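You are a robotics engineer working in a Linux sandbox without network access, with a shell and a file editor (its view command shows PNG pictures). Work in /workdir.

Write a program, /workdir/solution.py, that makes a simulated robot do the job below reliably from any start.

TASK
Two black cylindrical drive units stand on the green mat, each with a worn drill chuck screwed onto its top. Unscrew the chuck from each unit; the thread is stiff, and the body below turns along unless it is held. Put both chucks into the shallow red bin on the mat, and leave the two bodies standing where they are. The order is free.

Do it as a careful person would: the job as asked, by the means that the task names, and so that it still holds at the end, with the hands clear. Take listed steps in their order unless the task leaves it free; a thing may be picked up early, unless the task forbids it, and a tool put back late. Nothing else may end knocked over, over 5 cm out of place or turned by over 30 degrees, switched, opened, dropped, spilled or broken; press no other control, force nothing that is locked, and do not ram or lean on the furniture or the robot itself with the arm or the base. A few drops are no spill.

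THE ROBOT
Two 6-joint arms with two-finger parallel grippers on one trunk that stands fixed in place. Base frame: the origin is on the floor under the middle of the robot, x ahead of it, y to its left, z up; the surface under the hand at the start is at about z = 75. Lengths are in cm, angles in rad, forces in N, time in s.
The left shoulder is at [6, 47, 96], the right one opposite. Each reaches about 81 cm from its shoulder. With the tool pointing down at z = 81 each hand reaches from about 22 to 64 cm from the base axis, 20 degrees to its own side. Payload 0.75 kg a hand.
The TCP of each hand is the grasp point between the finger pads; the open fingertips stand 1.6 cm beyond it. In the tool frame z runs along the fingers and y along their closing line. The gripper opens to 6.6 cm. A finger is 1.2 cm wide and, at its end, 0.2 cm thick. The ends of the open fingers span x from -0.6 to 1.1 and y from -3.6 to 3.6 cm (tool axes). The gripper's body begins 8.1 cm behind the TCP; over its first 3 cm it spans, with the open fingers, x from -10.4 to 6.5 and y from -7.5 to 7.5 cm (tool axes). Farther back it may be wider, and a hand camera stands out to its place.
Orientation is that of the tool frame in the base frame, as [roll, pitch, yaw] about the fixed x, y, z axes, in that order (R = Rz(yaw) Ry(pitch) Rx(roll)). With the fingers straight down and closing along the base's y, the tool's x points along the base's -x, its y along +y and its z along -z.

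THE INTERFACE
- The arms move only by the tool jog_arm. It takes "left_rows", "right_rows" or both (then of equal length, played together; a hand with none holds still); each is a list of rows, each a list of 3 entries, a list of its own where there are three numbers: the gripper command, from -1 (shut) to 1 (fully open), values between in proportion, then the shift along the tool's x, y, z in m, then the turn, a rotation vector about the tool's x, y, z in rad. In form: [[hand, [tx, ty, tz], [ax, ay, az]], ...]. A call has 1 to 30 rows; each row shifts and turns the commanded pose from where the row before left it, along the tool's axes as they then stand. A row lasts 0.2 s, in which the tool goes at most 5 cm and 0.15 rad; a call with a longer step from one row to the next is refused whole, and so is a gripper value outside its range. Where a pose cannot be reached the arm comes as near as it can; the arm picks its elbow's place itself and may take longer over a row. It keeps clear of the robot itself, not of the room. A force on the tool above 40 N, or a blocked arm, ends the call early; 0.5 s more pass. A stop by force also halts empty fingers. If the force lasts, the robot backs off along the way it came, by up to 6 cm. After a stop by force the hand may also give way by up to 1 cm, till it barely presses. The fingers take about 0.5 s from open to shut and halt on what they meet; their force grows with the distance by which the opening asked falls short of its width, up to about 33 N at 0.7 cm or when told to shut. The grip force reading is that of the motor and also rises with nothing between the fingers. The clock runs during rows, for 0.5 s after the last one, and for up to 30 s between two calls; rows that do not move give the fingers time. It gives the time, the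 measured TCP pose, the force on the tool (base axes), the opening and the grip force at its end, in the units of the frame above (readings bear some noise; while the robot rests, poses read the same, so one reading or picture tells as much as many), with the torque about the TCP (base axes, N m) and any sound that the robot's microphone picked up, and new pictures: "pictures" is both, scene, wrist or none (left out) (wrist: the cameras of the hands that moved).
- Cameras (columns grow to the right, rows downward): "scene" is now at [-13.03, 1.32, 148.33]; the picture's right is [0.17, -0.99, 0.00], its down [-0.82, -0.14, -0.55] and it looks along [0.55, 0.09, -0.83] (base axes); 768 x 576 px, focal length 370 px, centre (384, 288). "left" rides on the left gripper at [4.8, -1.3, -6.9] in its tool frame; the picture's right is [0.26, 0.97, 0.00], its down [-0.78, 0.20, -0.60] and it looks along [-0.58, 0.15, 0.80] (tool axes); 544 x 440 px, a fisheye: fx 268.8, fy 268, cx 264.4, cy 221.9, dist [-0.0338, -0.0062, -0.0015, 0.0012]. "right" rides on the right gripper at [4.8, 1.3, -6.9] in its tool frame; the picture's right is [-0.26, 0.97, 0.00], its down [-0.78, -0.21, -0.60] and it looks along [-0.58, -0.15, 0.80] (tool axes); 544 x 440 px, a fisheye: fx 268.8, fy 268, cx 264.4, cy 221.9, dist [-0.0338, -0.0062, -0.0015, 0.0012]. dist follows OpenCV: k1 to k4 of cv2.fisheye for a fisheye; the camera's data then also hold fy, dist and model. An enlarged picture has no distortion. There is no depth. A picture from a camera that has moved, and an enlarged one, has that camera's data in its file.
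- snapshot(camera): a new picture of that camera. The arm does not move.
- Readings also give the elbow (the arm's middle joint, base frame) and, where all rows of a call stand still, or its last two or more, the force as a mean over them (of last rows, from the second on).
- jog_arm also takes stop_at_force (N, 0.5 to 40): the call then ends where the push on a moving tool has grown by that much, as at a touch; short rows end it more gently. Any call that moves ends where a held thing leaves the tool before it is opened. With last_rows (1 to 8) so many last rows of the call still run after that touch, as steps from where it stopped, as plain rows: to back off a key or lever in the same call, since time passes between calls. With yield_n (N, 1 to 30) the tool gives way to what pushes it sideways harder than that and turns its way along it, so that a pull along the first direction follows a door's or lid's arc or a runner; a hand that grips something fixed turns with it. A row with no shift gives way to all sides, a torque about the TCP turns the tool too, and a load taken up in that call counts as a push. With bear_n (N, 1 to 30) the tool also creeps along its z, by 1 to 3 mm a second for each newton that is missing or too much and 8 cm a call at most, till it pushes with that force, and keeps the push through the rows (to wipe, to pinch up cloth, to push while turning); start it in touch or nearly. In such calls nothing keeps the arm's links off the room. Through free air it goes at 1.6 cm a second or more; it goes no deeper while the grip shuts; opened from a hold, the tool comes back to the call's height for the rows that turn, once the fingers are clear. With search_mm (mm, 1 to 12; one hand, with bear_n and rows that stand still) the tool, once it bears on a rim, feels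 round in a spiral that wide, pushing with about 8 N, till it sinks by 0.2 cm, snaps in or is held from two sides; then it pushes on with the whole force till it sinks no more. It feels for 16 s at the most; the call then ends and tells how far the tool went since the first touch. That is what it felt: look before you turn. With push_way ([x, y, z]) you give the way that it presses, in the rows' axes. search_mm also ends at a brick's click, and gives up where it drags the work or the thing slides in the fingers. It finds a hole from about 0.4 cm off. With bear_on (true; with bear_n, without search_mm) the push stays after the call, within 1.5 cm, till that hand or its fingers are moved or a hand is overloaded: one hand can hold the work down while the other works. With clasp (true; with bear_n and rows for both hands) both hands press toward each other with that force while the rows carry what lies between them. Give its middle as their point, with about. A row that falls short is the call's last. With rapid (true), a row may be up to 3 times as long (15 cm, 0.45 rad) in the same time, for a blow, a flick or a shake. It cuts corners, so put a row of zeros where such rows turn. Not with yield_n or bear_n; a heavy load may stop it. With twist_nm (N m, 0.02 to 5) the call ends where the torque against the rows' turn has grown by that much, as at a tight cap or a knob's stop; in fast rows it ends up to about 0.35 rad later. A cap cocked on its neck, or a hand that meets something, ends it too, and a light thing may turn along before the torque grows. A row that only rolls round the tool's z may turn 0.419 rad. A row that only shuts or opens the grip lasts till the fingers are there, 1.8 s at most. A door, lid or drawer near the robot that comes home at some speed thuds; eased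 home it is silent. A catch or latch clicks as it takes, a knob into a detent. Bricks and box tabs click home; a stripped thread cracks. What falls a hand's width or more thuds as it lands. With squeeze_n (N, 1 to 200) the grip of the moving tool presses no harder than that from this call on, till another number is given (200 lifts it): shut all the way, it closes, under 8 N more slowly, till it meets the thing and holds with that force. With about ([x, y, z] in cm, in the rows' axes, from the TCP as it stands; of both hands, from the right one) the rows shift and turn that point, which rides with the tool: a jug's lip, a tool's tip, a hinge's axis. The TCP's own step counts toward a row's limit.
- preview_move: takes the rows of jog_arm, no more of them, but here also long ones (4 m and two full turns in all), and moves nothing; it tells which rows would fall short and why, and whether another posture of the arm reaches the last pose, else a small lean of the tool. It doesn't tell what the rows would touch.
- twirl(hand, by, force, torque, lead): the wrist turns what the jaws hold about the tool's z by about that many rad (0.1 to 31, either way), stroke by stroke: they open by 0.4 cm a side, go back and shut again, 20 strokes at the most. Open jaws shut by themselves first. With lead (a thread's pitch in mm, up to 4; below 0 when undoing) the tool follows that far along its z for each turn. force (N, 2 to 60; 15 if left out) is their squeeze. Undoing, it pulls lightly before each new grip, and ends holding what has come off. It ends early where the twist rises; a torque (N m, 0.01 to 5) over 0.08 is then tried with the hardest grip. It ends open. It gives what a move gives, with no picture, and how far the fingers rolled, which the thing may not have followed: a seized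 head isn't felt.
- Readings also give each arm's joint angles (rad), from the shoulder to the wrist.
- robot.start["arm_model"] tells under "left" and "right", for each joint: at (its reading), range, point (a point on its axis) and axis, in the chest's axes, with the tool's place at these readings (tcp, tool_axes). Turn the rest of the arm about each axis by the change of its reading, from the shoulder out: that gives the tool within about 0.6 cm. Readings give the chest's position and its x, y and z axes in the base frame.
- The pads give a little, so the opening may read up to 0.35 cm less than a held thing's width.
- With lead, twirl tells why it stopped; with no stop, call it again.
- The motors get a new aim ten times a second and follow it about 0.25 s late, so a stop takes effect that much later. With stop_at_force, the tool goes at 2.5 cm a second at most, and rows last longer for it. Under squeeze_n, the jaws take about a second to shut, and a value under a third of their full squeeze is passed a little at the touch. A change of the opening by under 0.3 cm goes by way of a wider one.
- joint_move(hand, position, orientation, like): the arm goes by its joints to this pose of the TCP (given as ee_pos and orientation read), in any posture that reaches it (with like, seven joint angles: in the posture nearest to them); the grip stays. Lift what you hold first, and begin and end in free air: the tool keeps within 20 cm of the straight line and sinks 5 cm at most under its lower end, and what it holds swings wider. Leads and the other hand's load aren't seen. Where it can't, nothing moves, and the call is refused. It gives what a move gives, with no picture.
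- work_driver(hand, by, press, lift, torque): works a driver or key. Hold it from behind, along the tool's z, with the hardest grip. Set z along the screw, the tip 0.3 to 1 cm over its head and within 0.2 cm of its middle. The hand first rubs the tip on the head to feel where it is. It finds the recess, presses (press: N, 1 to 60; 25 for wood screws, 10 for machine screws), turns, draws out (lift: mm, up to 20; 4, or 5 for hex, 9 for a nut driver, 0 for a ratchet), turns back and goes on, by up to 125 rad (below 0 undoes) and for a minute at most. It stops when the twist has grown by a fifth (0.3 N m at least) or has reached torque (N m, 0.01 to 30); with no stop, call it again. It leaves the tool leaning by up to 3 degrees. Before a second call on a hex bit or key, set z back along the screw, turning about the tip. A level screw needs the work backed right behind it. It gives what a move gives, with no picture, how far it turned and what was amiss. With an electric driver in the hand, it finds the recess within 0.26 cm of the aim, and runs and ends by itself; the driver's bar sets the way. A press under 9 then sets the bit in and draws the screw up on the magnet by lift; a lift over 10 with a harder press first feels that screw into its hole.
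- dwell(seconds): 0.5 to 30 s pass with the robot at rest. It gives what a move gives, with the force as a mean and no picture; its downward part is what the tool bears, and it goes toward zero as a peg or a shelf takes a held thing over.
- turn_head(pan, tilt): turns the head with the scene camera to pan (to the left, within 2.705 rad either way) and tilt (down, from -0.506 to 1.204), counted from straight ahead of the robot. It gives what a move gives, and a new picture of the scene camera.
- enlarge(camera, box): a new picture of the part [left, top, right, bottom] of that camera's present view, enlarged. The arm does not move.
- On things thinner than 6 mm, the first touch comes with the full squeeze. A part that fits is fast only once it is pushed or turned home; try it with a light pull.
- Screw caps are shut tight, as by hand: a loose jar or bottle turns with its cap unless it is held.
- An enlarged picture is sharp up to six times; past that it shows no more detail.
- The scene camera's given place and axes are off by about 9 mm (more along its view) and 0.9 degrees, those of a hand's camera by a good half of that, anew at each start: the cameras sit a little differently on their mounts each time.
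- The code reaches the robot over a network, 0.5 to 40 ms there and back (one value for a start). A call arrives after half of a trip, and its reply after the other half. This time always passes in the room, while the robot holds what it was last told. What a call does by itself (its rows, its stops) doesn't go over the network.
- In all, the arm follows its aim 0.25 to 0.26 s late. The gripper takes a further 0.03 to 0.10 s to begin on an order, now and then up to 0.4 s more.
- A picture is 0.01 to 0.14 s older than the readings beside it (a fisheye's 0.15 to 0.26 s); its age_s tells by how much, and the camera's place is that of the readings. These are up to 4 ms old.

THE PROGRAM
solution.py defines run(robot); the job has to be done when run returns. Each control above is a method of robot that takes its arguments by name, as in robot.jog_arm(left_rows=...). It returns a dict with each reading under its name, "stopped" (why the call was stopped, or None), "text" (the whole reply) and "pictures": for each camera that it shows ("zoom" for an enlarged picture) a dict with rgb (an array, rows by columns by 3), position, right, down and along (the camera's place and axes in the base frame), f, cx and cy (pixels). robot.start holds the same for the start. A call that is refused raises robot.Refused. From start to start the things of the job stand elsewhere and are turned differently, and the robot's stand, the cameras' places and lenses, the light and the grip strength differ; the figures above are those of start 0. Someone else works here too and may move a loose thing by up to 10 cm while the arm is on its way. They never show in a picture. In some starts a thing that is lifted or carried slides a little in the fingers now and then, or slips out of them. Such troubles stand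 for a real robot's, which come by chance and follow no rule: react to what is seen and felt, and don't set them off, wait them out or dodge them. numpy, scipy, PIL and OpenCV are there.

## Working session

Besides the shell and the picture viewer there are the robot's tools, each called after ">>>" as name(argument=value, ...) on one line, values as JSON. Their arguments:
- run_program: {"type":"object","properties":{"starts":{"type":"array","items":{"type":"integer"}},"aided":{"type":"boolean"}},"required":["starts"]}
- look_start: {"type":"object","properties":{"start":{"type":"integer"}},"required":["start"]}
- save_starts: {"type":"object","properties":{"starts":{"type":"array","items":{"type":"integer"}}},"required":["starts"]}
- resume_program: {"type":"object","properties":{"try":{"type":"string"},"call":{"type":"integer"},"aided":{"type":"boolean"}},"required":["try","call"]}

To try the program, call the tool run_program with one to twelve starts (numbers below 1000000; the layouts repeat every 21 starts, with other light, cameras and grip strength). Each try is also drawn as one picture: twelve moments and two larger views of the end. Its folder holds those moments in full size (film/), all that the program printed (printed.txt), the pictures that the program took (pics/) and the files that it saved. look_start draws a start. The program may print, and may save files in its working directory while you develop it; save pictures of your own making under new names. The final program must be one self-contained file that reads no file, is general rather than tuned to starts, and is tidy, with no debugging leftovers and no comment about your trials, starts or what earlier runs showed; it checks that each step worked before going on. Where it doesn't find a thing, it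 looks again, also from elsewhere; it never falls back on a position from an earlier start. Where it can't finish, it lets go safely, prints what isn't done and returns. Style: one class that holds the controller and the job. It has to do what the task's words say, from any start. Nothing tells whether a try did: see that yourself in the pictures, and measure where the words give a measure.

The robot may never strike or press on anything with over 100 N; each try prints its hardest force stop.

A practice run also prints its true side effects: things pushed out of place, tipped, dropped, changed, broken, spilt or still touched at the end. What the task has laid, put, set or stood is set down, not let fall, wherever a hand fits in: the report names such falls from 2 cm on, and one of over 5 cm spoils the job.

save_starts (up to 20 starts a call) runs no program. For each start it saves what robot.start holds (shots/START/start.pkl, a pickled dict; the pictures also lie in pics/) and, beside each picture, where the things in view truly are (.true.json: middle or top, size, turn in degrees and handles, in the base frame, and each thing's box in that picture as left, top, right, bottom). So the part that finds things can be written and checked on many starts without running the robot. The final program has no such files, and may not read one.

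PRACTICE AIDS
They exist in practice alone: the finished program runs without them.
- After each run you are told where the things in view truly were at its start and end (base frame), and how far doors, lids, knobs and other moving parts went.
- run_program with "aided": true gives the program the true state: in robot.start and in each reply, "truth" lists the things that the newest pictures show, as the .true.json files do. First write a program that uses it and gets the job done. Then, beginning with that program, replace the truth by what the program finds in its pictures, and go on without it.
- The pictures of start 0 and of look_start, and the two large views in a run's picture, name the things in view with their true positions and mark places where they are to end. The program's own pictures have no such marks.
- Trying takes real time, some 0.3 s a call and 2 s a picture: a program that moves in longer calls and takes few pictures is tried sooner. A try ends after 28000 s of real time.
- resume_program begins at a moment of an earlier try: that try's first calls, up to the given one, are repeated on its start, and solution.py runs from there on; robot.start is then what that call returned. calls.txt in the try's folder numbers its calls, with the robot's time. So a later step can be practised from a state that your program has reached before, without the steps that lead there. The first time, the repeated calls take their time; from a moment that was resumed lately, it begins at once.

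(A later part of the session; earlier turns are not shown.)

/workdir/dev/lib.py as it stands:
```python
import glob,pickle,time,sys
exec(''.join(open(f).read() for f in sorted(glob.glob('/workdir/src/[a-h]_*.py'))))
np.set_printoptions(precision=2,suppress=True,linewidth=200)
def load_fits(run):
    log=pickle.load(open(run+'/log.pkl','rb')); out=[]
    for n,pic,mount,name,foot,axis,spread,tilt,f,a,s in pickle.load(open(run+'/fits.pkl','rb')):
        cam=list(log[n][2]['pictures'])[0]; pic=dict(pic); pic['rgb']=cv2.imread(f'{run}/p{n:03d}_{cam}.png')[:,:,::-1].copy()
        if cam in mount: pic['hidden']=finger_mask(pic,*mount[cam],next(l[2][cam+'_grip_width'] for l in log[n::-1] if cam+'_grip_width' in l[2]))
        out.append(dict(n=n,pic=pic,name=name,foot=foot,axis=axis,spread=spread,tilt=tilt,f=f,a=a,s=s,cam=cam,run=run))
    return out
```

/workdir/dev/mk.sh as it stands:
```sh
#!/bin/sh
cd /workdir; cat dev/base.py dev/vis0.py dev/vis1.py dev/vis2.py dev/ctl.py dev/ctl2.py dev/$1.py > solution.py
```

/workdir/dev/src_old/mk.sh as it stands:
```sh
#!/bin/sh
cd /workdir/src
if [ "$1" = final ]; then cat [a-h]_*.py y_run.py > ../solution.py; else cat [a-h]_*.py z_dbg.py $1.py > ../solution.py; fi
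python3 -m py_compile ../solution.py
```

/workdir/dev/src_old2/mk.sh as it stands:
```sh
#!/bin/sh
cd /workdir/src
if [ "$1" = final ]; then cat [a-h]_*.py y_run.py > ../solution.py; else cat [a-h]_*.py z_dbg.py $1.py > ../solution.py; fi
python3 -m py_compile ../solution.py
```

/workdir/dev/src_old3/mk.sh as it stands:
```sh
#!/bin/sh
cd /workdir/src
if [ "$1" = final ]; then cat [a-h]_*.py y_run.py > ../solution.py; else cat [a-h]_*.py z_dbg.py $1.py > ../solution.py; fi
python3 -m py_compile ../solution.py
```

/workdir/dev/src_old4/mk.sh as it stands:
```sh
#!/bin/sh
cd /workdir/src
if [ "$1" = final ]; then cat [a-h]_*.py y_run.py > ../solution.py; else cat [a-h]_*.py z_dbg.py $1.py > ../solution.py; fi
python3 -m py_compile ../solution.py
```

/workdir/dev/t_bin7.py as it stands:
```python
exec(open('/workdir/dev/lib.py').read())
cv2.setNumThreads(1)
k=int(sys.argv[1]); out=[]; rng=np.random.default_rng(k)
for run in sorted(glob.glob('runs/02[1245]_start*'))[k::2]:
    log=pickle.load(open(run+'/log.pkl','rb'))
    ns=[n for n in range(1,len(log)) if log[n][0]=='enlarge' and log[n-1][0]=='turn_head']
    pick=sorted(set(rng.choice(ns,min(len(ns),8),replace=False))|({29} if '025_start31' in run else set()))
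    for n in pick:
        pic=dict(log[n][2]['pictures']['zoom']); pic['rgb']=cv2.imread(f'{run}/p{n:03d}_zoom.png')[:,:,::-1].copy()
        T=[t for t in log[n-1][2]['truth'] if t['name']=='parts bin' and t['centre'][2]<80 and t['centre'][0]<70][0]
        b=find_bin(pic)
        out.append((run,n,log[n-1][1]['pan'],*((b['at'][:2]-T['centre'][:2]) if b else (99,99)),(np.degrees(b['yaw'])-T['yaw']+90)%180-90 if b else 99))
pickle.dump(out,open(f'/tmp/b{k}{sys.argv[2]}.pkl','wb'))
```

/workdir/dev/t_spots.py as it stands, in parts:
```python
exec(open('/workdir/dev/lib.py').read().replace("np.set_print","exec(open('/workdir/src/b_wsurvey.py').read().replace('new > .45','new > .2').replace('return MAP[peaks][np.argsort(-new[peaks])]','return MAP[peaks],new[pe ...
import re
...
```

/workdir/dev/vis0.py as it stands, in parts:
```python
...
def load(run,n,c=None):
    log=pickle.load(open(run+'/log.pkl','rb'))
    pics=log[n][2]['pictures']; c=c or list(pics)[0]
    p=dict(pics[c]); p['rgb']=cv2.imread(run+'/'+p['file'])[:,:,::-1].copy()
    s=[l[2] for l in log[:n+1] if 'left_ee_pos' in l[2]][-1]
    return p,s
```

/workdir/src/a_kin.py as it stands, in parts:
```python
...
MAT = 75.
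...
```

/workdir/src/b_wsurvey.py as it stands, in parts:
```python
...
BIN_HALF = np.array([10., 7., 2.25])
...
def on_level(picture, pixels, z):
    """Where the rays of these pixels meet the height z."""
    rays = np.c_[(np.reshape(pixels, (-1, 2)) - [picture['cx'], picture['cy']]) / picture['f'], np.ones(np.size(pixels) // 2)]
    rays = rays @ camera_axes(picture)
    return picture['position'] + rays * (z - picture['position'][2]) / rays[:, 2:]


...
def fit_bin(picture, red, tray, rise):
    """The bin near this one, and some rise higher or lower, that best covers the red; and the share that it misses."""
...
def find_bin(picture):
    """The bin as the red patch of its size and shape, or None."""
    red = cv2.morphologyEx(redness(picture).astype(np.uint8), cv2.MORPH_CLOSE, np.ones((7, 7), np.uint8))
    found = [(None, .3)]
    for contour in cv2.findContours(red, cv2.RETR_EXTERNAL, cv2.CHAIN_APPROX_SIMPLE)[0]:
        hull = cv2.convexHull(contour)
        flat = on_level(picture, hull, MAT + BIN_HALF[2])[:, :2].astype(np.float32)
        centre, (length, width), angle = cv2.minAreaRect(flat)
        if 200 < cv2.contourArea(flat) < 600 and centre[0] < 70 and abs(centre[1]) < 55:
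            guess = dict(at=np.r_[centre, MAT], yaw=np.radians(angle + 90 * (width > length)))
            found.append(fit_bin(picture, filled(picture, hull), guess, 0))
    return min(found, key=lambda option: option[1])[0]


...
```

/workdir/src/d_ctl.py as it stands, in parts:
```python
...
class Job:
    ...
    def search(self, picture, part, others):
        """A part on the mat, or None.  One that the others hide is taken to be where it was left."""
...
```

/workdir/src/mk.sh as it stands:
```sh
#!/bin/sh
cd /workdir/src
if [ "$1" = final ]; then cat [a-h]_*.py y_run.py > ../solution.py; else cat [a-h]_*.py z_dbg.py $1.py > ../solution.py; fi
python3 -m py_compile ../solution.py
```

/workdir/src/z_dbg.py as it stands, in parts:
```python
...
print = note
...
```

View /workdir/pics/g.png

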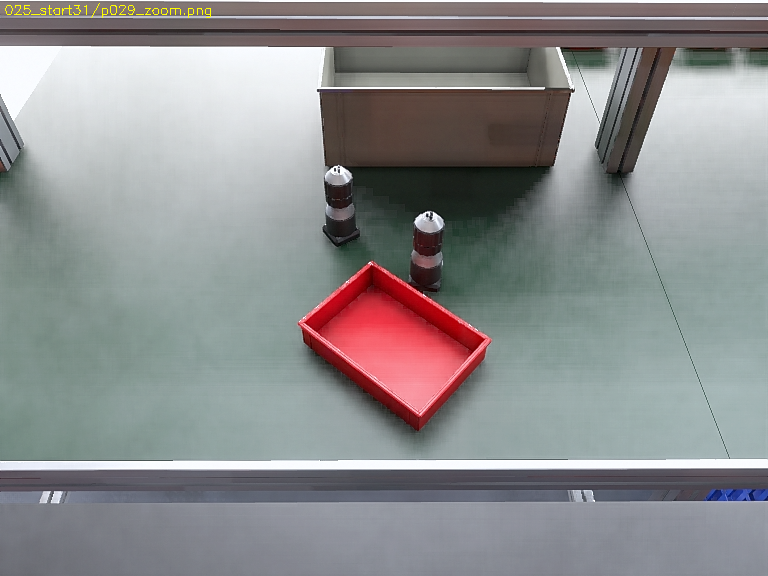

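```bash
cd /workdir; python3 - <<'EOF'
p='src/b_wsurvey.py'; s=open(p).read()
a=s.index("        hull = cv2.convexHull(contour)\n        flat"); b=s.index("    return min(found, key=lambda option: option[1])[0]")
s=s[:a]+"""        flat = on_level(picture, contour, MAT + BIN_HALF[2])[:, :2].astype(np.float32)
        centre, _, angle = cv2.minAreaRect(flat)
        if 200 < cv2.contourArea(flat) < 600 and centre[0] < 70 and abs(centre[1]) < 55:
            patch = cv2.fillPoly(np.zeros_like(red), [contour], 1) > 0
            found += [fit_bin(picture, patch, dict(at=np.r_[centre, MAT], yaw=np.radians(angle + more)), 0) for more in (0, 45, 90, 135)]
"""+s[b:]
open(p,'w').write(s)
EOF
time (OMP_NUM_THREADS=1 python3 dev/t_bin7.py 0 b & OMP_NUM_THREADS=1 python3 dev/t_bin7.py 1 b; wait)
cat > /tmp/cmp.py <<'EOF'
import pickle,numpy as np,sys
np.set_printoptions(precision=1,suppress=True,linewidth=200)
A,B=[pickle.load(open(f'/tmp/b0{t}.pkl','rb'))+pickle.load(open(f'/tmp/b1{t}.pkl','rb')) for t in 'ab']
a,b=np.array([x[3:] for x in A]),np.array([x[3:] for x in B])
print(len(a),np.percentile(abs(a[:,2]),[50,90,99,100]),np.percentile(abs(b[:,2]),[50,90,99,100]))
for x,y in zip(A,B):
    d=np.array(x[3:])-y[3:]
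    if abs(d[:2]).max()>.5 or abs(d[2])>2 or abs(y[5])>4: print(x[:3],np.array(x[3:]),np.array(y[3:]))
EOF
python3 /tmp/cmp.py
```

```text
270 [ 0.6  1.3 99.  99. ] [0.4 1.4 1.9 2. ]
('runs/024_start35', np.int64(354), 0.0) [ 2.5  1.6 -0.4] [2.7 1.6 2. ]
('runs/021_start1', np.int64(28), 0.0) [99 99 99] [ 0.  -0.2 -0.3]
('runs/021_start1', np.int64(30), 0.3) [99 99 99] [ 0.3 -0.6 -0.7]
('runs/021_start1', np.int64(32), -0.3) [99 99 99] [ 0.5  0.  -0.3]
('runs/021_start7', np.int64(42), 0.0) [0.3 2.3 4.5] [0.5 1.9 1.3]
('runs/022_start13', np.int64(631), 0.3) [-0.3 -1.5 -0.8] [ 0.3 -1.6 -0.3]
('runs/022_start7', np.int64(42), 0.0) [0.3 2.2 3.9] [0.5 1.9 1.6]
('runs/025_start31', 29, 0.0) [ 1.7  0.4 88. ] [-2.   0.5 -0.1]
('runs/025_start31', np.int64(55), 0.0) [99 99 99] [-2.   0.5 -0.1]
real	3m4.333s
user	5m47.631s
sys	0m2.076s
```

```bash
cd /workdir; cp -r src dev/src_old5; src/mk.sh x3
```

```text
(no output)
```

>>> run_program(starts=[52,55,43,44,45,46,48,49,58,42], aided=true)

```text
start 52: the program ran to its end; ended at 1304 s after 683 calls; force stops 23, the hardest at 40 N; side effects: none; picture: runs/026_start52/film.png
truly, at the start (base frame, cm): drive unit middle [63.4, 6.4, 78.6], turned -146.0 degrees; keyless chuck middle [63.4, 6.4, 85.5], turned -146.0 degrees; parts bin middle [41.6, -1.4, 77.2], turned 49.0 degrees; drive unit middle [50.0, -18.6, 78.6], turned 83.0 degrees; keyless chuck middle [50.0, -18.6, 85.5], turned 83.0 degrees
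truly, at the end (base frame, cm): drive unit middle [63.4, 5.4, 78.6], turned -150.0 degrees; keyless chuck middle [39.2, -7.4, 77.3], turned 162.0 degrees; parts bin middle [41.6, -1.4, 77.2], turned 49.0 degrees; drive unit middle [50.5, -18.6, 78.6], turned 83.0 degrees; keyless chuck middle [45.0, 2.4, 77.4], turned -108.0 degrees
TROUBLE 218 the left hand does not get to its pose
TROUBLE 247 the left hand does not get to its pose
TROUBLE 274 the left hand does not get to its pose
TROUBLE 300 the left hand does not get to its pose
TROUBLE 325 the left hand does not get to its pose
TROUBLE 352 the left hand does not get to its pose
TROUBLE 376 the left hand does not get to its pose
Both chucks are in the bin, and the bodies are in their places.
end 684 t1300 cpu229

start 55: the program ran to its end; ended at 838 s after 423 calls; force stops 0; side effects: none; picture: runs/026_start55/film.png
truly, at the start (base frame, cm): drive unit middle [56.6, -5.5, 78.6], turned -114.0 degrees; keyless chuck middle [56.6, -5.5, 85.5], turned -114.0 degrees; parts bin middle [37.9, -15.0, 77.3], turned -64.0 degrees; drive unit middle [58.7, -27.7, 78.6], turned 80.0 degrees; keyless chuck middle [58.7, -27.7, 85.5], turned 80.0 degrees
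truly, at the end (base frame, cm): drive unit middle [56.6, -6.0, 78.6], turned -111.0 degrees; keyless chuck middle [35.4, -10.6, 77.5], turned 33.0 degrees; parts bin middle [37.9, -15.0, 77.3], turned -64.0 degrees; drive unit middle [59.1, -28.4, 78.6], turned 79.0 degrees; keyless chuck middle [37.9, -17.2, 77.5], turned -161.0 degrees
Both chucks are in the bin, and the bodies are in their places.
end 424 t834 cpu160

start 43: the program ran to its end; ended at 849 s after 430 calls; force stops 2, the hardest at 40 N; side effects: none; picture: runs/026_start43/film.png
truly, at the start (base frame, cm): drive unit middle [52.1, -17.0, 78.6], turned -87.0 degrees; keyless chuck middle [52.1, -17.0, 85.5], turned -87.0 degrees; parts bin middle [34.1, 3.5, 77.2], turned 86.0 degrees; drive unit middle [61.3, -5.5, 78.6], turned 35.0 degrees; keyless chuck middle [61.3, -5.5, 85.5], turned 35.0 degrees
truly, at the end (base frame, cm): drive unit middle [52.3, -17.1, 78.6], turned -89.0 degrees; keyless chuck middle [34.5, -1.7, 77.4], turned 52.0 degrees; parts bin middle [34.1, 3.6, 77.2], turned 86.0 degrees; drive unit middle [62.2, -5.8, 78.6], turned 40.0 degrees; keyless chuck middle [34.9, 10.2, 78.7], turned 155.0 degrees
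TROUBLE 188 the right hand does not get to its pose
Both chucks are in the bin, and the bodies are in their places.
end 431 t845 cpu169

start 44: the program ran to its end; ended at 775 s after 409 calls; force stops 3, the hardest at 40 N; side effects: none; picture: runs/026_start44/film.png
truly, at the start (base frame, cm): drive unit middle [54.6, 14.6, 78.6], turned -55.0 degrees; keyless chuck middle [54.6, 14.6, 85.5], turned -55.0 degrees; parts bin middle [40.9, 13.3, 77.2], turned -95.0 degrees; drive unit middle [55.9, -5.5, 78.6], turned -91.0 degrees; keyless chuck middle [55.9, -5.5, 85.5], turned -91.0 degrees
truly, at the end (base frame, cm): drive unit middle [54.9, 14.0, 78.6], turned -54.0 degrees; keyless chuck middle [43.1, 8.4, 77.4], turned 78.0 degrees; parts bin middle [40.9, 13.3, 77.2], turned -95.0 degrees; drive unit middle [55.5, -5.4, 78.6], turned -90.0 degrees; keyless chuck middle [41.8, 18.4, 77.4], turned 127.0 degrees
TROUBLE 209 a part does not slide along
Both chucks are in the bin, and the bodies are in their places.
end 410 t771 cpu122

start 45: the program ran to its end; ended at 1354 s after 688 calls; force stops 10, the hardest at 40 N; side effects: none; picture: runs/026_start45/film.png
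truly, at the start (base frame, cm): drive unit middle [55.5, 18.0, 78.6], turned -153.0 degrees; keyless chuck middle [55.5, 18.0, 85.5], turned -153.0 degrees; parts bin middle [40.8, 3.3, 77.3], turned -111.0 degrees; drive unit middle [55.5, 5.0, 78.6], turned 105.0 degrees; keyless chuck middle [55.5, 5.0, 85.5], turned 105.0 degrees
truly, at the end (base frame, cm): drive unit middle [56.0, 18.2, 78.6], turned -151.0 degrees; keyless chuck middle [39.8, -2.1, 77.4], turned -6.0 degrees; parts bin middle [41.1, 4.2, 77.3], turned -111.0 degrees; drive unit middle [55.6, 4.5, 78.6], turned 106.0 degrees; keyless chuck middle [42.7, 7.3, 77.4], turned 160.0 degrees
TROUBLE 35 the part is out of the right hand's reach
TROUBLE 49 a pose is out of reach
TROUBLE 73 the right hand does not get to its pose
TROUBLE 97 the left hand does not get to its pose
TROUBLE 124 the left hand does not get to its pose
Both chucks are in the bin, and the bodies are in their places.
end 689 t1351 cpu246

start 46: the program ran to its end; ended at 776 s after 388 calls; force stops 0; side effects: none; picture: runs/026_start46/film.png
truly, at the start (base frame, cm): drive unit middle [65.6, 28.7, 78.6], turned 129.0 degrees; keyless chuck middle [65.6, 28.7, 85.5], turned 129.0 degrees; parts bin middle [40.4, 26.4, 77.3], turned -25.0 degrees; drive unit middle [49.4, 5.8, 78.6], turned 38.0 degrees; keyless chuck middle [49.4, 5.8, 85.5], turned 38.0 degrees
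truly, at the end (base frame, cm): drive unit middle [65.7, 28.5, 78.6], turned 132.0 degrees; keyless chuck middle [36.7, 27.8, 77.5], turned -153.0 degrees; parts bin middle [40.4, 26.4, 77.3], turned -25.0 degrees; drive unit middle [49.7, 6.5, 78.6], turned 40.0 degrees; keyless chuck middle [44.0, 24.4, 77.4], turned 135.0 degrees
Both chucks are in the bin, and the bodies are in their places.
end 389 t772 cpu149

start 48: the program ran to its end; ended at 816 s after 443 calls; force stops 0; side effects: none; picture: runs/026_start48/film.png
truly, at the start (base frame, cm): drive unit middle [58.7, 1.0, 78.6], turned 13.0 degrees; keyless chuck middle [58.7, 1.0, 85.5], turned 13.0 degrees; parts bin middle [36.8, -5.5, 77.2], turned -180.0 degrees; drive unit middle [52.0, 9.8, 78.6], turned 155.0 degrees; keyless chuck middle [52.0, 9.8, 85.5], turned 155.0 degrees
truly, at the end (base frame, cm): drive unit middle [59.0, 0.3, 78.6], turned 15.0 degrees; keyless chuck middle [40.4, -5.3, 77.4], turned 20.0 degrees; parts bin middle [36.8, -5.5, 77.2], turned -180.0 degrees; drive unit middle [52.7, 9.8, 78.6], turned 160.0 degrees; keyless chuck middle [30.3, -4.8, 77.4], turned 48.0 degrees
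Both chucks are in the bin, and the bodies are in their places.
end 444 t812 cpu116

start 49: the program ran to its end; ended at 738 s after 394 calls; force stops 0; side effects: none; picture: runs/026_start49/film.png
truly, at the start (base frame, cm): drive unit middle [41.0, 17.3, 78.6], turned 152.0 degrees; keyless chuck middle [41.0, 17.3, 85.5], turned 152.0 degrees; parts bin middle [40.8, -4.8, 77.2], turned -143.0 degrees; drive unit middle [57.8, -1.1, 78.6], turned -40.0 degrees; keyless chuck middle [57.8, -1.1, 85.5], turned -40.0 degrees
truly, at the end (base frame, cm): drive unit middle [41.4, 17.4, 78.6], turned 152.0 degrees; keyless chuck middle [42.9, -0.7, 77.3], turned -144.0 degrees; parts bin middle [40.8, -4.8, 77.2], turned -143.0 degrees; drive unit middle [57.8, -1.4, 78.6], turned -37.0 degrees; keyless chuck middle [38.5, -4.5, 77.3], turned 35.0 degrees
Both chucks are in the bin, and the bodies are in their places.
end 395 t735 cpu101

start 58: the program ran to its end; ended at 810 s after 418 calls; force stops 6, the hardest at 40 N; side effects: none; picture: runs/026_start58/film.png
truly, at the start (base frame, cm): drive unit middle [58.9, 5.4, 78.6], turned 38.0 degrees; keyless chuck middle [58.9, 5.4, 85.5], turned 38.0 degrees; parts bin middle [42.3, 9.5, 77.3], turned 142.0 degrees; drive unit middle [64.4, -15.9, 78.6], turned 85.0 degrees; keyless chuck middle [64.4, -15.9, 85.5], turned 85.0 degrees
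truly, at the end (base frame, cm): drive unit middle [59.5, 5.3, 78.6], turned 37.0 degrees; keyless chuck middle [40.0, 9.4, 77.5], turned -15.0 degrees; parts bin middle [42.3, 9.5, 77.3], turned 142.0 degrees; drive unit middle [65.2, -15.9, 78.6], turned 84.0 degrees; keyless chuck middle [48.0, 6.8, 77.4], turned -105.0 degrees
TROUBLE 211 the left hand does not get to its pose
Both chucks are in the bin, and the bodies are in their places.
end 419 t806 cpu136

start 42: the program ran to its end; ended at 971 s after 478 calls; force stops 17, the hardest at 40 N; side effects: none; picture: runs/026_start42/film.png
truly, at the start (base frame, cm): drive unit middle [59.9, 4.7, 78.6], turned -162.0 degrees; keyless chuck middle [59.9, 4.7, 85.5], turned -162.0 degrees; parts bin middle [39.7, 8.3, 77.3], turned -131.0 degrees; drive unit middle [59.8, -4.4, 78.6], turned -159.0 degrees; keyless chuck middle [59.8, -4.4, 85.5], turned -159.0 degrees
truly, at the end (base frame, cm): drive unit middle [59.8, 5.4, 78.6], turned -161.0 degrees; keyless chuck middle [59.8, 5.4, 85.5], turned -160.0 degrees; parts bin middle [39.7, 8.3, 77.3], turned -131.0 degrees; drive unit middle [60.0, -4.7, 78.6], turned -160.0 degrees; keyless chuck middle [44.3, 12.1, 77.4], turned -63.0 degrees
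TROUBLE 193 the part is out of the right hand's reach
TROUBLE 203 the part is out of the right hand's reach
TROUBLE 213 the part is out of the right hand's reach
TROUBLE 258 the left hand does not get to its pose
TROUBLE 286 the left hand does not get to its pose
TROUBLE 314 the left hand does not get to its pose
TROUBLE 341 the left hand does not get to its pose
TROUBLE 368 the left hand does not get to its pose
TROUBLE 395 the left hand does not get to its pose
TROUBLE 422 the left hand does not get to its pose
TROUBLE 439 the right hand has lost sight of its part
Not done: a chuck is still on its unit.
end 479 t967 cpu228
```

```bash
cd /workdir; grep -n -A32 "REACH 2[0-1][0-9]" runs/026_start52/log.txt | sed 's/array//g' | cut -c1-260 | head -60
```

```text
216:REACH 202 left heading -70 pitch 25
217-  glide 204 l t404 p [51.8 20.  95. ] miss [-0.05 -0.46 -0.56] qmiss [-13  12  -5  17  -7 -18] tau [ 0.5 -0.3 -1.8] q [ 0.39  1.53 -0.57  0.89  1.14] w 6.57
218-   fit 205 U foot [63.53  6.25 74.54] moved [ 0.23 -1.26 -0.  ] tilt [-3.1 -2. ] score 0.54
219-   fit 205 U foot [84.49 34.72 74.54] moved [ 0. -0.  0.] tilt [-3.1 -2. ] score 0.00
220-  glide 206 l t409 p [59.8 13.3 88.4] miss [-0.23  0.01 -0.47] qmiss [ -2   1  15 -16  -4  15] tau [ 0.4  0.6 -0.2] q [ 0.76  1.39 -1.52  0.74  2.02] w 6.57
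221-  glide 207 l t410 p [60.1 13.2 89. ] miss [ 0.1  -0.09  0.04] qmiss [ -2   1  -9  12  -6 -11] tau [-0.2 -0.9  1.6] q [ 0.76  1.37 -1.49  0.74  1.99] w 6.57
222-   fit 208 U foot [63.15  6.19 73.99] moved [-0.34 -0.26 -0.56] tilt [-2.7 -3.5] score 0.56
223-  glide 209 l t413 p [61.2  9.2 85.1] miss [-0.04 -0.02 -0.22] qmiss [ 1  5 -2  4  2 -1] tau [ 0.3  1.3 -0.4] q [ 0.91  1.2  -1.45  0.68  1.92] w 6.57
224-   fit 210 U foot [63.25  6.09 74.33] moved [ 0.03 -0.05  0.33] tilt [-3.2 -3.2] score 0.53
225-  glide 211 l t416 p [62.7  5.2 83.7] miss [-0.05 -0.3   0.53] qmiss [-5 -7 -4  4 -1 -7] tau [-0.4 -0.7  0.7] q [ 1.05  0.96 -1.39  0.64  1.8 ] w 6.57
226-  glide 212 l t417 p [63.   6.1 83. ] miss [ 0.25  0.6  -0.21] qmiss [ 13   2   5 -13   8  11] tau [-0.6  1.  -1.2] q [ 1.06  0.97 -1.4   0.65  1.82] w 6.57
227-  glide 213 l t419 p [62.8  5.5 83. ] miss [ 0.05 -0.01 -0.19] qmiss [ -1   2  -2   6 -10  -5] tau [ 0.2  0.6 -0.2] q [ 1.06  0.97 -1.38  0.64  1.8 ] w 6.57
228-  offset [-0.9  -1.17 -0.67] [-0.9  -1.17 -0.67]
229-  closed left 3.87
230-   >> 215 jog_arm stopped in row 3 (left hand): the force on the tool passed its limit at 40 N (the readings are from after the stop); the commanded pose is now the measured one
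231-  glide 215 l t421 p [62.8  5.6 83. ] miss [ 0.    0.13 -2.15] qmiss [  2  41  -5 -44  -4  45] tau [ 0.4  0.2 -0.4] q [ 1.06  0.97 -1.37  0.65  1.78] w 3.86
232-   >> 216 jog_arm stopped in row 5 (left hand): the force on the tool passed its limit at 40 N (the readings are from after the stop); the commanded pose is now the measured one
233-  glide 216 l t423 p [62.3  5.4 83. ] miss [-0.44 -0.1  -2.24] qmiss [-5 36 -5  4  1 13] tau [0.2 0.2 0.2] q [ 1.06  0.97 -1.33  0.65  1.75] w 3.86
234-   >> 217 jog_arm stopped in row 5 (left hand): the force on the tool passed its limit at 40 N (the readings are from after the stop); the commanded pose is now the measured one
235-  glide 217 l t424 p [62.6  5.6 83. ] miss [-0.17  0.14 -2.16] qmiss [-1 34 -3 -7 -6  1] tau [0.1 0.1 0.1] q [ 1.05  0.97 -1.34  0.65  1.74] w 3.86
236-   >> 218 jog_arm stopped in row 6 (left hand): the force on the tool passed its limit at 40 N (the readings are from after the stop); the commanded pose is now the measured one
237-  glide 218 l t426 p [62.4  5.8 83.1] miss [-0.36  0.3  -2.09] qmiss [  0  29  -5  31   6 -22] tau [ 0.5 -0.1  0.2] q [ 1.05  0.97 -1.3   0.66  1.72] w 3.84
238-TROUBLE 218 the left hand does not get to its pose
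239-   truth 219 d [62.9, 6.7, 78.7] -149/1 k [63.0, 6.9, 85.6] -148/1 p [41.6, -1.4, 77.2] 49/0 d [43.3, -21.4, 78.6] 82/0 k [45.0, 2.4, 77.4] -108/90
240-  glide 220 l t428 p [62.6  5.5 83. ] miss [ 0.14 -0.26  0.96] qmiss [ -2 -12  -4   2   0  -3] tau [ 0.1  0.1 -1. ] q [ 1.06  0.96 -1.32  0.65  1.74] w 3.84
241-A step failed: the left hand does not get to its pose
242-  glide 221 l t429 p [62.6  5.5 83. ] miss [-0.02 -0.06 -0.  ] qmiss [ 0  0 -2  7  0 -2] tau [ 0.1 -0.1  1.4] q [ 1.06  0.96 -1.31  0.65  1.74] w 3.81
243-  glide 223 l t433 p [51.7 20.2 94.8] miss [-0.13  0.26 -0.12] qmiss [ 4 -6 14 -7 -7 13] tau [ 0.3 -0.2 -0.2] q [ 0.38  1.54 -0.58  0.88  1.15] w 6.59
244-  glide 224 l t439 p [ 34.2  36.2 120.1] miss [-0.51  0.54  0.54] qmiss [ 39 -24   6 -42  18  37] tau [0.4 0.9 0.2] q [-0.72  2.06 -0.62  0.9   1.19] w 6.59
245-   fit 228 U foot [ 42.01 -20.75  76.16] moved [-1.18  0.45  1.16] tilt [-0. -0.] score 0.08
246-   fit 228 B foot [ 42.8  -21.06  75.48] moved [-0.4   0.15  0.48] tilt [ 0. -0.] score 0.52
247-   fit 229 U foot [62.62  7.34 76.11] moved [-1.53  0.07  1.11] tilt [ 0. -0.] score 0.52
248-   truth 229 d [63.1, 6.6, 78.6] -149/0 k [63.1, 6.6, 85.5] -148/0 p [41.6, -1.4, 77.2] 49/0 d [43.3, -21.4, 78.6] 82/0 k [45.0, 2.4, 77.4] -108/90
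```

```bash
cd /workdir; cat > dev/t_carry.py <<'EOF'
import glob,re,sys
for r in sorted(glob.glob(sys.argv[1])):
    L=open(r+'/log.txt').read().split('\n')
    for i,l in enumerate(L):
        if l.startswith('REACH') and l.endswith('pitch 25'):
            j=i+1
            while j<len(L) and not L[j].startswith(('SURVEY','REACH')) and not L[j].startswith('   truth'): j+=1
            seg=L[i:j+1]; c=[k for k,x in enumerate(seg) if 'closed' in x]
            if not c: print(r[5:],l,'no grip',[x for x in seg if 'TROUBLE' in x]); continue
            g=[x for x in seg[c[0]:] if 'glide' in x]
            q=[float(re.search(r' q \[(.*?)\]',x).group(1).split()[1]) for x in g]
            z=[re.search(r' p \[(.*?)\]',x).group(1).split()[2] for x in g]
            print(r[5:],l,L[i-1][9:],'stops',sum('passed its limit' in x for x in seg[c[0]:]),'q2 %.2f..%.2f'%(q[0],q[-1]),'z',' '.join(z),'| lean',re.findall(r' d \[.*?\] -?\d+/(\d+)',seg[-1]),'TROUBLE' if any('TROUBLE' in x for x in seg) else '')
EOF
python3 dev/t_carry.py 'runs/026*'; echo;  python3 dev/t_carry.py 'runs/02[1245]*' | cut -c1-230
```

```text
026_start42 REACH 200 right heading 30 pitch 25 no grip ["TROUBLE 203 the part is out of the right hand's reach"]
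026_start42 REACH 243 left heading -70 pitch 25  [58.68  4.66] [55.  -1.5] stops 2 q2 1.09..1.10 z 84.4 84.6 84.9 84.7 | lean ['1', '0'] TROUBLE
026_start42 REACH 269 left heading -60 pitch 25  [58.57  4.78] [56.5  0. ] stops 3 q2 1.23..1.23 z 84.2 84.3 84.3 84.6 | lean ['2', '0'] TROUBLE
026_start42 REACH 297 left heading -20 pitch 25  [58.78  4.74] [55.  -1.5] stops 2 q2 1.28..1.28 z 84.3 84.3 84.2 84.5 | lean ['0', '0'] TROUBLE
026_start42 REACH 325 left heading -10 pitch 25  [58.75  4.88] [56.5  0. ] stops 2 q2 1.18..1.17 z 84.1 84.3 84.4 84.7 | lean ['0', '0'] TROUBLE
026_start42 REACH 353 left heading -0 pitch 25  [59.17  5.02] [55.   1.5] stops 2 q2 1.02..1.03 z 83.9 84. 85. 84.4 | lean ['0', '0'] TROUBLE
026_start42 REACH 379 left heading -70 pitch 25  [59.2   5.24] [55.  -1.5] stops 3 q2 1.07..1.08 z 84.4 84.4 84.8 84.5 | lean ['1', '0'] TROUBLE
026_start42 REACH 406 left heading -80 pitch 25  [59.14  5.58] [53.5 -3. ] stops 3 q2 0.88..0.90 z 84. 84.1 84. 84. | lean ['1', '0'] TROUBLE
026_start43 REACH 173 right heading 70 pitch 25  [60.69 -4.  ] [56.5  1.5] stops 2 q2 0.99..0.99 z 84.4 84.5 84.9 84.7 | lean ['0', '1'] TROUBLE
026_start44 REACH 194 left heading -80 pitch 25  [53.49 13.7 ] [40.  -7.5] stops 2 q2 1.50..1.34 z 87.5 87.4 87.2 85.2 84.9 | lean ['1', '0'] TROUBLE
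026_start44 REACH 220 left heading -10 pitch 25  [49.51 -0.14] [40.  -7.5] stops 1 q2 1.31..1.14 z 83.8 85.9 86. 85.9 85.8 84.8 84.5 83.8 83.8 | lean ['2', '0'] 
026_start45 REACH 57 right heading 70 pitch 25 [53.26  4.11] [52.   1.5] stops 4 q2 0.95..0.96 z 84.1 84. 84. 84. | lean ['0', '2'] TROUBLE
026_start45 REACH 84 left heading -80 pitch 25 [53.59  4.09] [52.   1.5] stops 2 q2 1.18..1.18 z 84.8 84.8 85.2 85.2 | lean ['0', '1'] TROUBLE
026_start45 REACH 108 left heading -90 pitch 25  [53.78  4.19] [52.   1.5] stops 3 q2 0.97..0.98 z 84.7 84.6 84.7 84.9 | lean ['0', '2'] TROUBLE
026_start45 REACH 135 left heading -70 pitch 25  [53.9   4.34] [52.  0.] stops 1 q2 1.32..1.27 z 84.8 84.9 85.3 86.8 85.8 86. 85.6 | lean ['0', '2'] 
026_start45 REACH 334 left heading -60 pitch 25  [61.27 26.92] [56.5  0. ] stops 0 q2 1.41..1.13 z 87.3 86.9 87.1 87. 86.9 87.3 86.7 86.7 85.6 84.8 84.7 | lean ['1', '0'] 
026_start52 REACH 202 left heading -70 pitch 25  [64.15  7.26] [58.  -1.5] stops 4 q2 0.97..0.97 z 83. 83. 83. 83.1 | lean ['1', '0'] TROUBLE
026_start52 REACH 229 left heading -60 pitch 25  [63.85  7.45] [59.5  0. ] stops 3 q2 1.14..1.15 z 83.2 83.2 83.3 83.4 | lean ['1', '0'] TROUBLE
026_start52 REACH 258 left heading -20 pitch 25  [63.61  7.49] [58.  0.] stops 3 q2 1.17..1.18 z 84. 84. 84. 84.1 | lean ['1', '0'] TROUBLE
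026_start52 REACH 285 left heading -10 pitch 25  [63.52  7.37] [58.  0.] stops 3 q2 1.05..1.05 z 84.3 84.2 84.5 84.3 | lean ['1', '0'] TROUBLE
026_start52 REACH 311 left heading -60 pitch 25  [63.76  7.83] [59.5  0. ] stops 3 q2 1.16..1.17 z 83.2 83.2 83.2 83.7 | lean ['1', '0'] TROUBLE
026_start52 REACH 337 left heading -70 pitch 25  [63.78  7.5 ] [59.5  0. ] stops 3 q2 1.00..1.01 z 83.4 83.4 83.7 83.7 | lean ['2', '0'] TROUBLE
026_start52 REACH 363 left heading -20 pitch 25  [63.82  7.96] [58.  0.] stops 2 q2 1.17..1.18 z 84. 84. 84.1 84.2 | lean ['1', '0'] TROUBLE
026_start58 REACH 198 left heading -80 pitch 25  [60.17  5.79] [55.  0.] stops 4 q2 1.05..1.06 z 83.7 83.7 84.1 83.7 | lean ['1', '0'] TROUBLE
026_start58 REACH 222 left heading -70 pitch 25  [59.75  5.93] [55.  0.] stops 2 q2 1.24..1.28 z 84. 84. 84.5 85.6 86. 84.7 85. 84. 84. | lean ['1', '0'] 

021_start0 REACH 192 left heading -70 pitch 25  [59.07  4.67] [58.   4.5] stops 0 q2 1.14..1.13 z 84.4 84.4 84.4 | lean ['2', '0'] 
021_start0 REACH 225 left heading -70 pitch 25  [57.82  4.11] [53.5 -3. ] stops 0 q2 1.05..1.10 z 84. 83.9 84. 84. | lean ['2', '0'] 
021_start10 REACH 68 right heading 60 pitch 25 [57.34 -5.76] [55.  -7.5] stops 0 q2 1.64..1.63 z 83.6 83.6 83.5 | lean ['0', '0'] 
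021_start10 REACH 92 right heading 60 pitch 25 [55.51 -7.25] [55.  -7.5] stops 0 q2 1.62..1.64 z 83.7 83.5 83.5 | lean ['0', '1'] 
021_start10 REACH 117 right heading 60 pitch 25  [55.57 -7.69] [55.  -7.5] stops 0 q2 1.63..1.62 z 83.4 83.4 83.4 | lean ['0', '2'] 
021_start10 REACH 368 left heading -60 pitch 25  [65.8   6.86] [53.5 10.5] stops 0 q2 1.41..1.79 z 83.4 83.7 83.8 83.8 83.8 | lean ['16', '0'] 
021_start10 REACH 712 left heading -60 pitch 25  [53.8   9.97] [61.  0.] stops 0 q2 1.55..1.13 z 83.5 83.4 83.6 83.4 83.5 | lean ['3', '0'] 
021_start11 REACH 167 left heading -10 pitch 25  [67.44 10.92] [59.5  0. ] stops 0 q2 1.19..1.00 z 83.9 83.7 83.7 83.7 83.7 | lean ['1', '0'] 
021_start16 REACH 221 left heading -70 pitch 25  [58.8   4.27] [55.  -1.5] stops 0 q2 1.08..1.08 z 83.6 83.6 83.7 83.6 | lean ['1', '0'] 
021_start2 REACH 196 left heading -80 pitch 25  [55.37 15.77] [40.  -4.5] stops 0 q2 1.32..1.48 z 85.1 84.6 84.7 84.7 84.7 84.7 84.8 84.7 84.8 | lean ['0', '0'] 
021_start3 REACH 30 left heading -80 pitch 25 [57.76  4.33] [58.  3.] stops 0 q2 1.14..1.14 z 84.8 84.6 84.7 | lean ['0', '1'] 
021_start3 REACH 53 left heading -80 pitch 25 [57.86  2.8 ] [58.  3.] stops 0 q2 1.15..1.14 z 85. 84.9 84.9 | lean ['0', '0'] 
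021_start3 REACH 329 left heading -90 pitch 25  [61.77 30.2 ] [56.5  0. ] stops 0 q2 1.26..0.97 z 85. 84.8 84.8 85.2 84.8 84.9 84.8 84.8 84.7 | lean ['0', '0'] 
021_start4 REACH 181 left heading -70 pitch 25  [68.89 30.78] [41.5  9. ] stops 0 q2 1.33..2.05 z 84.4 84.3 84.3 84.5 84.4 84.2 84.2 84.2 84.2 84.2 | lean ['5', '0'] 
022_start12 REACH 193 left heading -60 pitch 25  [71.24 21.45] [58.  3.] stops 0 q2 1.37..1.49 z 84. 84. 84. 84. 84. 84. 84. | lean ['0', '0'] 
022_start20 REACH 162 left heading -80 pitch 25  [55.32 17.54] [53.5  1.5] stops 0 q2 1.38..1.17 z 83.7 83.3 83.2 83.6 83.4 83.1 | lean ['0', '0'] 
022_start3 REACH 31 left heading -80 pitch 25 [57.76  4.32] [58.  3.] stops 0 q2 1.15..1.14 z 85. 85. 84.7 | lean ['0', '0'] 
022_start3 REACH 253 left heading -90 pitch 25  [61.89 30.12] [56.5  0. ] stops 0 q2 1.33..0.96 z 84.8 84.7 84.7 84.7 84.7 84.7 84.7 84.7 84.7 | lean ['4', '0'] 
022_start5 REACH 150 right heading -10 pitch 25  [ 69.15 -23.89] [40.  -1.5] stops 0 q2 1.46..1.32 z 83.4 83.4 83.4 83.4 83.4 83.4 83.5 83.4 83.5 83.3 | lean ['0', '0'] 
024_start21 REACH 244 left heading -10 pitch 25  [59.5   3.64] [55.  0.] stops 0 q2 1.16..1.16 z 84. 84.1 84.1 84. | lean ['0', '0'] 
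024_start26 REACH 192 right heading -10 pitch 25  [ 69.5  -23.85] [40.  -1.5] stops 0 q2 1.48..1.36 z 83.1 83.1 83.2 83.2 83.2 83.6 83.6 83.7 83.6 83.5 | lean ['0', '15'] 
024_start29 REACH 6 left heading -60 pitch 25 54.65 12.59] [55.  3.] stops 0 q2 1.62..1.47 z 83.1 83.2 83.1 83.1 | lean ['0', '2'] 
024_start34 REACH 291 right heading 90 pitch 25  [ 57.08 -28.44] [44.5  4.5] stops 0 q2 1.41..1.19 z 82.9 83. 83. 83. 83. 83.1 83. 83.2 83. 83. | lean ['0', '15'] 
025_start23 REACH 231 left heading -80 pitch 25  [53.94 14.44] [40.  -7.5] stops 0 q2 1.40..1.46 z 84.6 84.5 84.5 84.5 84.5 84.5 84.5 84.6 | lean ['2', '0'] 
025_start31 REACH 31 left heading -60 pitch 25 [61.48  6.96] [47.5 12. ] stops 0 q2 1.40..1.90 z 83.5 83.8 83.8 83.7 83.8 83.8 | lean ['29', '0'] 
025_start34 REACH 298 right heading 90 pitch 25  [ 57.09 -28.44] [46.   4.5] stops 0 q2 1.40..1.10 z 83.1 83. 83. 83. 83. 83. 82.9 83. 82.8 82.8 | lean ['0', '27'] 
```

```bash
cd /workdir; grep -A34 "REACH 334" runs/026_start45/log.txt | sed 's/array//g' | cut -c1-200 | tail -24;  grep -A24 "REACH 243" runs/026_start42/log.txt | sed 's/array//g' | cut -c1-200 | tail -14; grep -B1 -A8 "PULL True" runs/026_start42/log.txt | cut -c1-200 | head -5; grep -B5 "PULL True" runs/026_start42/log.txt | cut -c1-200
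```

```text
  glide 344 l t706 p [64.7 27.8 87.3] miss [-0.07 -0.31  0.28] qmiss [ -2   2  -2 -14  17  -8] tau [-0.3 -3.6 -2.3] q [ 0.81  1.41 -1.6   0.91  2.1 ] w 3.8
  glide 345 l t709 p [62.  24.5 86.9] miss [ 0.25  0.13 -0.19] qmiss [ 1  7 -8 -2 -4 -6] tau [ 0.5 -3.2 -1.1] q [ 0.74  1.55 -1.71  0.83  2.21] w 3.8
  glide 346 l t711 p [61.5 18.8 87.1] miss [-0.21 -0.3   0.01] qmiss [-5 -2  0 11  0 -7] tau [ 0.4 -2.5 -2. ] q [ 0.76  1.51 -1.75  0.75  2.19] w 3.8
  glide 347 l t714 p [61.6 13.8 87. ] miss [-0.11 -0.05 -0.03] qmiss [-2 -1  6 -9  3  7] tau [-0.  -2.8 -1.1] q [ 0.8   1.43 -1.8   0.67  2.16] w 3.8
  glide 348 l t716 p [61.8  8.6 86.9] miss [ 0.05 -0.01 -0.19] qmiss [-1  5 -4  6 -2 -3] tau [ 0.5 -2.8 -1.2] q [ 0.87  1.29 -1.78  0.57  2.07] w 3.8
  glide 349 l t719 p [61.5  3.  87.3] miss [-0.29 -0.31  0.25] qmiss [ -7  -8   9 -19  -2  18] tau [ 0.7 -1.6 -0.6] q [ 0.94  1.14 -1.73  0.48  1.95] w 3.8
  glide 350 l t721 p [59.6  0.8 86.7] miss [-0.34 -0.39 -0.35] qmiss [-6  6 -2  5  1 -4] tau [ 0.7 -3.3 -1.9] q [ 0.94  1.15 -1.77  0.44  1.97] w 3.8
  glide 351 l t722 p [59.8  0.9 86.7] miss [-0.23 -0.27 -0.34] qmiss [-6  4  0 -5 -6  6] tau [ 0.6 -6.2 -0.3] q [ 0.94  1.15 -1.78  0.44  1.98] w 3.8
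  glide 352 l t724 p [59.5  0.5 85.6] miss [-0.28 -0.44 -0.06] qmiss [ -5   8 -10   9  14 -11] tau [ 0.2 -2.8 -1.1] q [ 0.96  1.14 -1.82  0.45  2.02] w 3.8
  glide 353 l t725 p [59.9  0.9 84.8] miss [ 0.12 -0.04  0.3 ] qmiss [ -1  -5  -3   7  -9 -12] tau [ 0.2 -3.7 -0.5] q [ 0.98  1.14 -1.86  0.44  2.06] w 3.8
  glide 354 l t727 p [59.9  0.6 84.7] miss [ 0.18 -0.26  1.06] qmiss [  0  -8  -8 -12   8   5] tau [-0.4 -0.2 -0.5] q [ 0.99  1.13 -1.9   0.46  2.1 ] w 3.8
   truth 355 d [58.9, 0.8, 78.7] -153/1 k [58.8, 0.8, 85.6] -153/1 p [41.1, 4.3, 77.3] -111/0 d [48.5, 41.4, 78.6] 105/0 k [42.7, 7.3, 77.4] 160/90
  glide 356 l t728 p [59.9  0.6 84.7] miss [-0.02 -0.05 -0.01] qmiss [-1 -1  0  7 -5 -5] tau [0.3 1.7 1.9] q [ 0.99  1.13 -1.89  0.45  2.1 ] w 3.8
  glide 358 l t734 p [49.9 12.9 94.6] miss [ 0.11 -0.02 -0.52] qmiss [-2 11 -6 20  0  2] tau [0.1 0.8 1.4] q [ 0.39  1.53 -0.4   0.7   0.73] w 6.56
  glide 359 l t739 p [ 36.5  38.8 121.9] miss [-0.79  0.01  0.84] qmiss [  1 -30   3  -7   0   3] tau [-0.   1.6  1.2] q [-0.73  2.05 -0.41  0.7   0.73] w 6.56
   fit 363 U foot [48.27 41.09 72.81] moved [ 1.88  1.3  -2.19] tilt [ 0. -0.] score 0.05
   fit 363 B foot [48.61 41.3  72.38] moved [ 2.22  1.52 -2.62] tilt [ 0. -0.] score 0.48
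   fit 364 U foot [58.93  0.02 72.65] moved [ 2.59 -0.03 -2.35] tilt [ 0. -0.] score 0.55
   truth 364 d [58.9, 0.8, 78.6] -153/0 k [58.9, 0.8, 85.5] -153/0 p [41.1, 4.3, 77.3] -111/0 d [48.5, 41.4, 78.6] 105/0 k [42.7, 7.3, 77.4] 160/90
SURVEY 364 bin [39.41  3.49] 70 contents 123 1 ('B', ([46.38, 39.77]), ([53.25,  4.1 ])) ('U', ([56.59,  0.02]), ([53.26, 16.85]))
UNSCREW 364
REACH 364 right heading 70 pitch 24
  glide 366 r t756 p [ 53.6 -12.   95.4] miss [ 0.09  0.12 -0.4 ] qmiss [ 1  9 -3  1 -5 -4] tau [-0.1  0.1 -2.4] q [ 0.55  1.25  0.49  0.92 -0.93] w 6.6
   fit 367 U foot [58.79  0.66 74.22] moved [ 0.42 -0.15 -0.61] tilt [1.7 1.4] score 0.57
  offset [ 1.26 -0.45  0.29] [ 1.26 -0.45  0.29]
  closed left 3.8
   >> 255 jog_arm stopped in row 4 (left hand): the force on the tool passed its limit at 40 N (the readings are from after the stop); the commanded pose is now the measured one
  glide 255 l t542 p [60.   4.4 84.4] miss [-0.25  0.02 -2.14] qmiss [  1  38  -1 -32   6  35] tau [ 0.2  0.4 -0.3] q [ 1.    1.09 -1.54  0.7   1.84] w 3.8
  glide 256 l t544 p [59.9  4.4 84.6] miss [-0.3   0.01 -1.9 ] qmiss [ -2  28   2 -10  -4  12] tau [ 0.2 -8.  -0.2] q [ 0.99  1.1  -1.52  0.69  1.81] w 3.8
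  glide 257 l t546 p [60.   4.5 84.9] miss [-0.21  0.14 -1.63] qmiss [ 3 26 -5  6  8 -3] tau [-0.4 -5.9 -1.3] q [ 0.99  1.09 -1.5   0.7   1.8 ] w 3.8
   >> 258 jog_arm stopped in row 4 (left hand): the force on the tool passed its limit at 40 N (the readings are from after the stop); the commanded pose is now the measured one
  glide 258 l t547 p [60.1  4.5 84.7] miss [-0.1   0.16 -1.83] qmiss [ -1  26   2  -6 -10   5] tau [ 0.8 -1.  -1.4] q [ 0.99  1.1  -1.51  0.68  1.81] w 3.8
TROUBLE 258 the left hand does not get to its pose
   truth 259 d [59.7, 4.9, 79.0] -161/1 k [59.8, 4.9, 85.9] -161/1 p [39.7, 8.3, 77.3] -131/0 d [59.9, -24.2, 78.6] -160/0 k [44.3, 12.1, 77.4] -63/90
  glide 260 l t549 p [60.2  4.3 84.3] miss [ 0.11 -0.18  0.76] qmiss [-1 -9 -3 -2  0 -3] tau [-0.1  0.1 -1.1] q [ 1.    1.09 -1.54  0.68  1.83] w 3.8
A step failed: the left hand does not get to its pose
  glide 261 l t550 p [60.2  4.3 84.3] miss [-0.09 -0.07 -0.01] qmiss [-2  0 -2 10  0  0] tau [-0.6  1.   1.4] q [ 1.    1.09 -1.53  0.68  1.83] w 3.8
  glide 263 l t555 p [54.3 17.3 95.4] miss [-0.49  0.14 -0.19] qmiss [ -3 -10  17   9   2   5] tau [ 0.8  1.5 -2.4] q [ 0.5   1.33 -0.55  0.96  1.07] w 6.62
  glide 141 l t277 p [49.4 -7.3 88.6] miss [ 0.01  0.1  -0.5 ] qmiss [ 1  8  0  1 -2  1] tau [ 0.3 -1.6 -0.9] q [ 0.87  1.25 -1.25 -0.48  0.98] w 3.85
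  PULL True 1.35 2.12 2.79
DELIVER 141
  glide 142 l t282 p [44.  11.6 87.4] miss [-0.19 -0.25 -0.07] qmiss [-4  1 -1 -4  1 -1] tau [-0.5 -1.5 -1.5] q [ 0.63  1.28 -2.87 -1.2   1.64] w 3.85
   binfit [-1.   -0.41  0.15] 3.4 mismatch 0.01
  glide 138 l t272 p [49.3 -7.2 85.8] miss [-0.14 -0.06  0.06] qmiss [ -5  -1  -1 -11  -4   5] tau [-1.2  0.1  0.7] q [ 0.92  1.26 -1.14 -0.5   0.85] w 3.85
   truth 138 d [59.9, 4.7, 78.6] -162/0 k [59.9, 4.7, 85.5] -162/0 p [39.7, 8.3, 77.3] -131/0 d [48.8, -7.2, 78.6] -160/0 k [48.7, -7.2, 85.6] -52/0
  glide 139 l t274 p [49.9 -7.  87.2] miss [ 0.6   0.27 -0.02] qmiss [ 12   5  -6  19   3 -15] tau [ 0.1 -2.1  0.2] q [ 0.9   1.25 -1.16 -0.49  0.88] w 3.85
  glide 140 l t276 p [49.4 -7.3 87.9] miss [ 0.01  0.01 -0.26] qmiss [ 1  4 -2  2 -1 -1] tau [-0.1 -2.5  0.3] q [ 0.88  1.25 -1.22 -0.49  0.94] w 3.85
  glide 141 l t277 p [49.4 -7.3 88.6] miss [ 0.01  0.1  -0.5 ] qmiss [ 1  8  0  1 -2  1] tau [ 0.3 -1.6 -0.9] q [ 0.87  1.25 -1.25 -0.48  0.98] w 3.85
  PULL True 1.35 2.12 2.79
```

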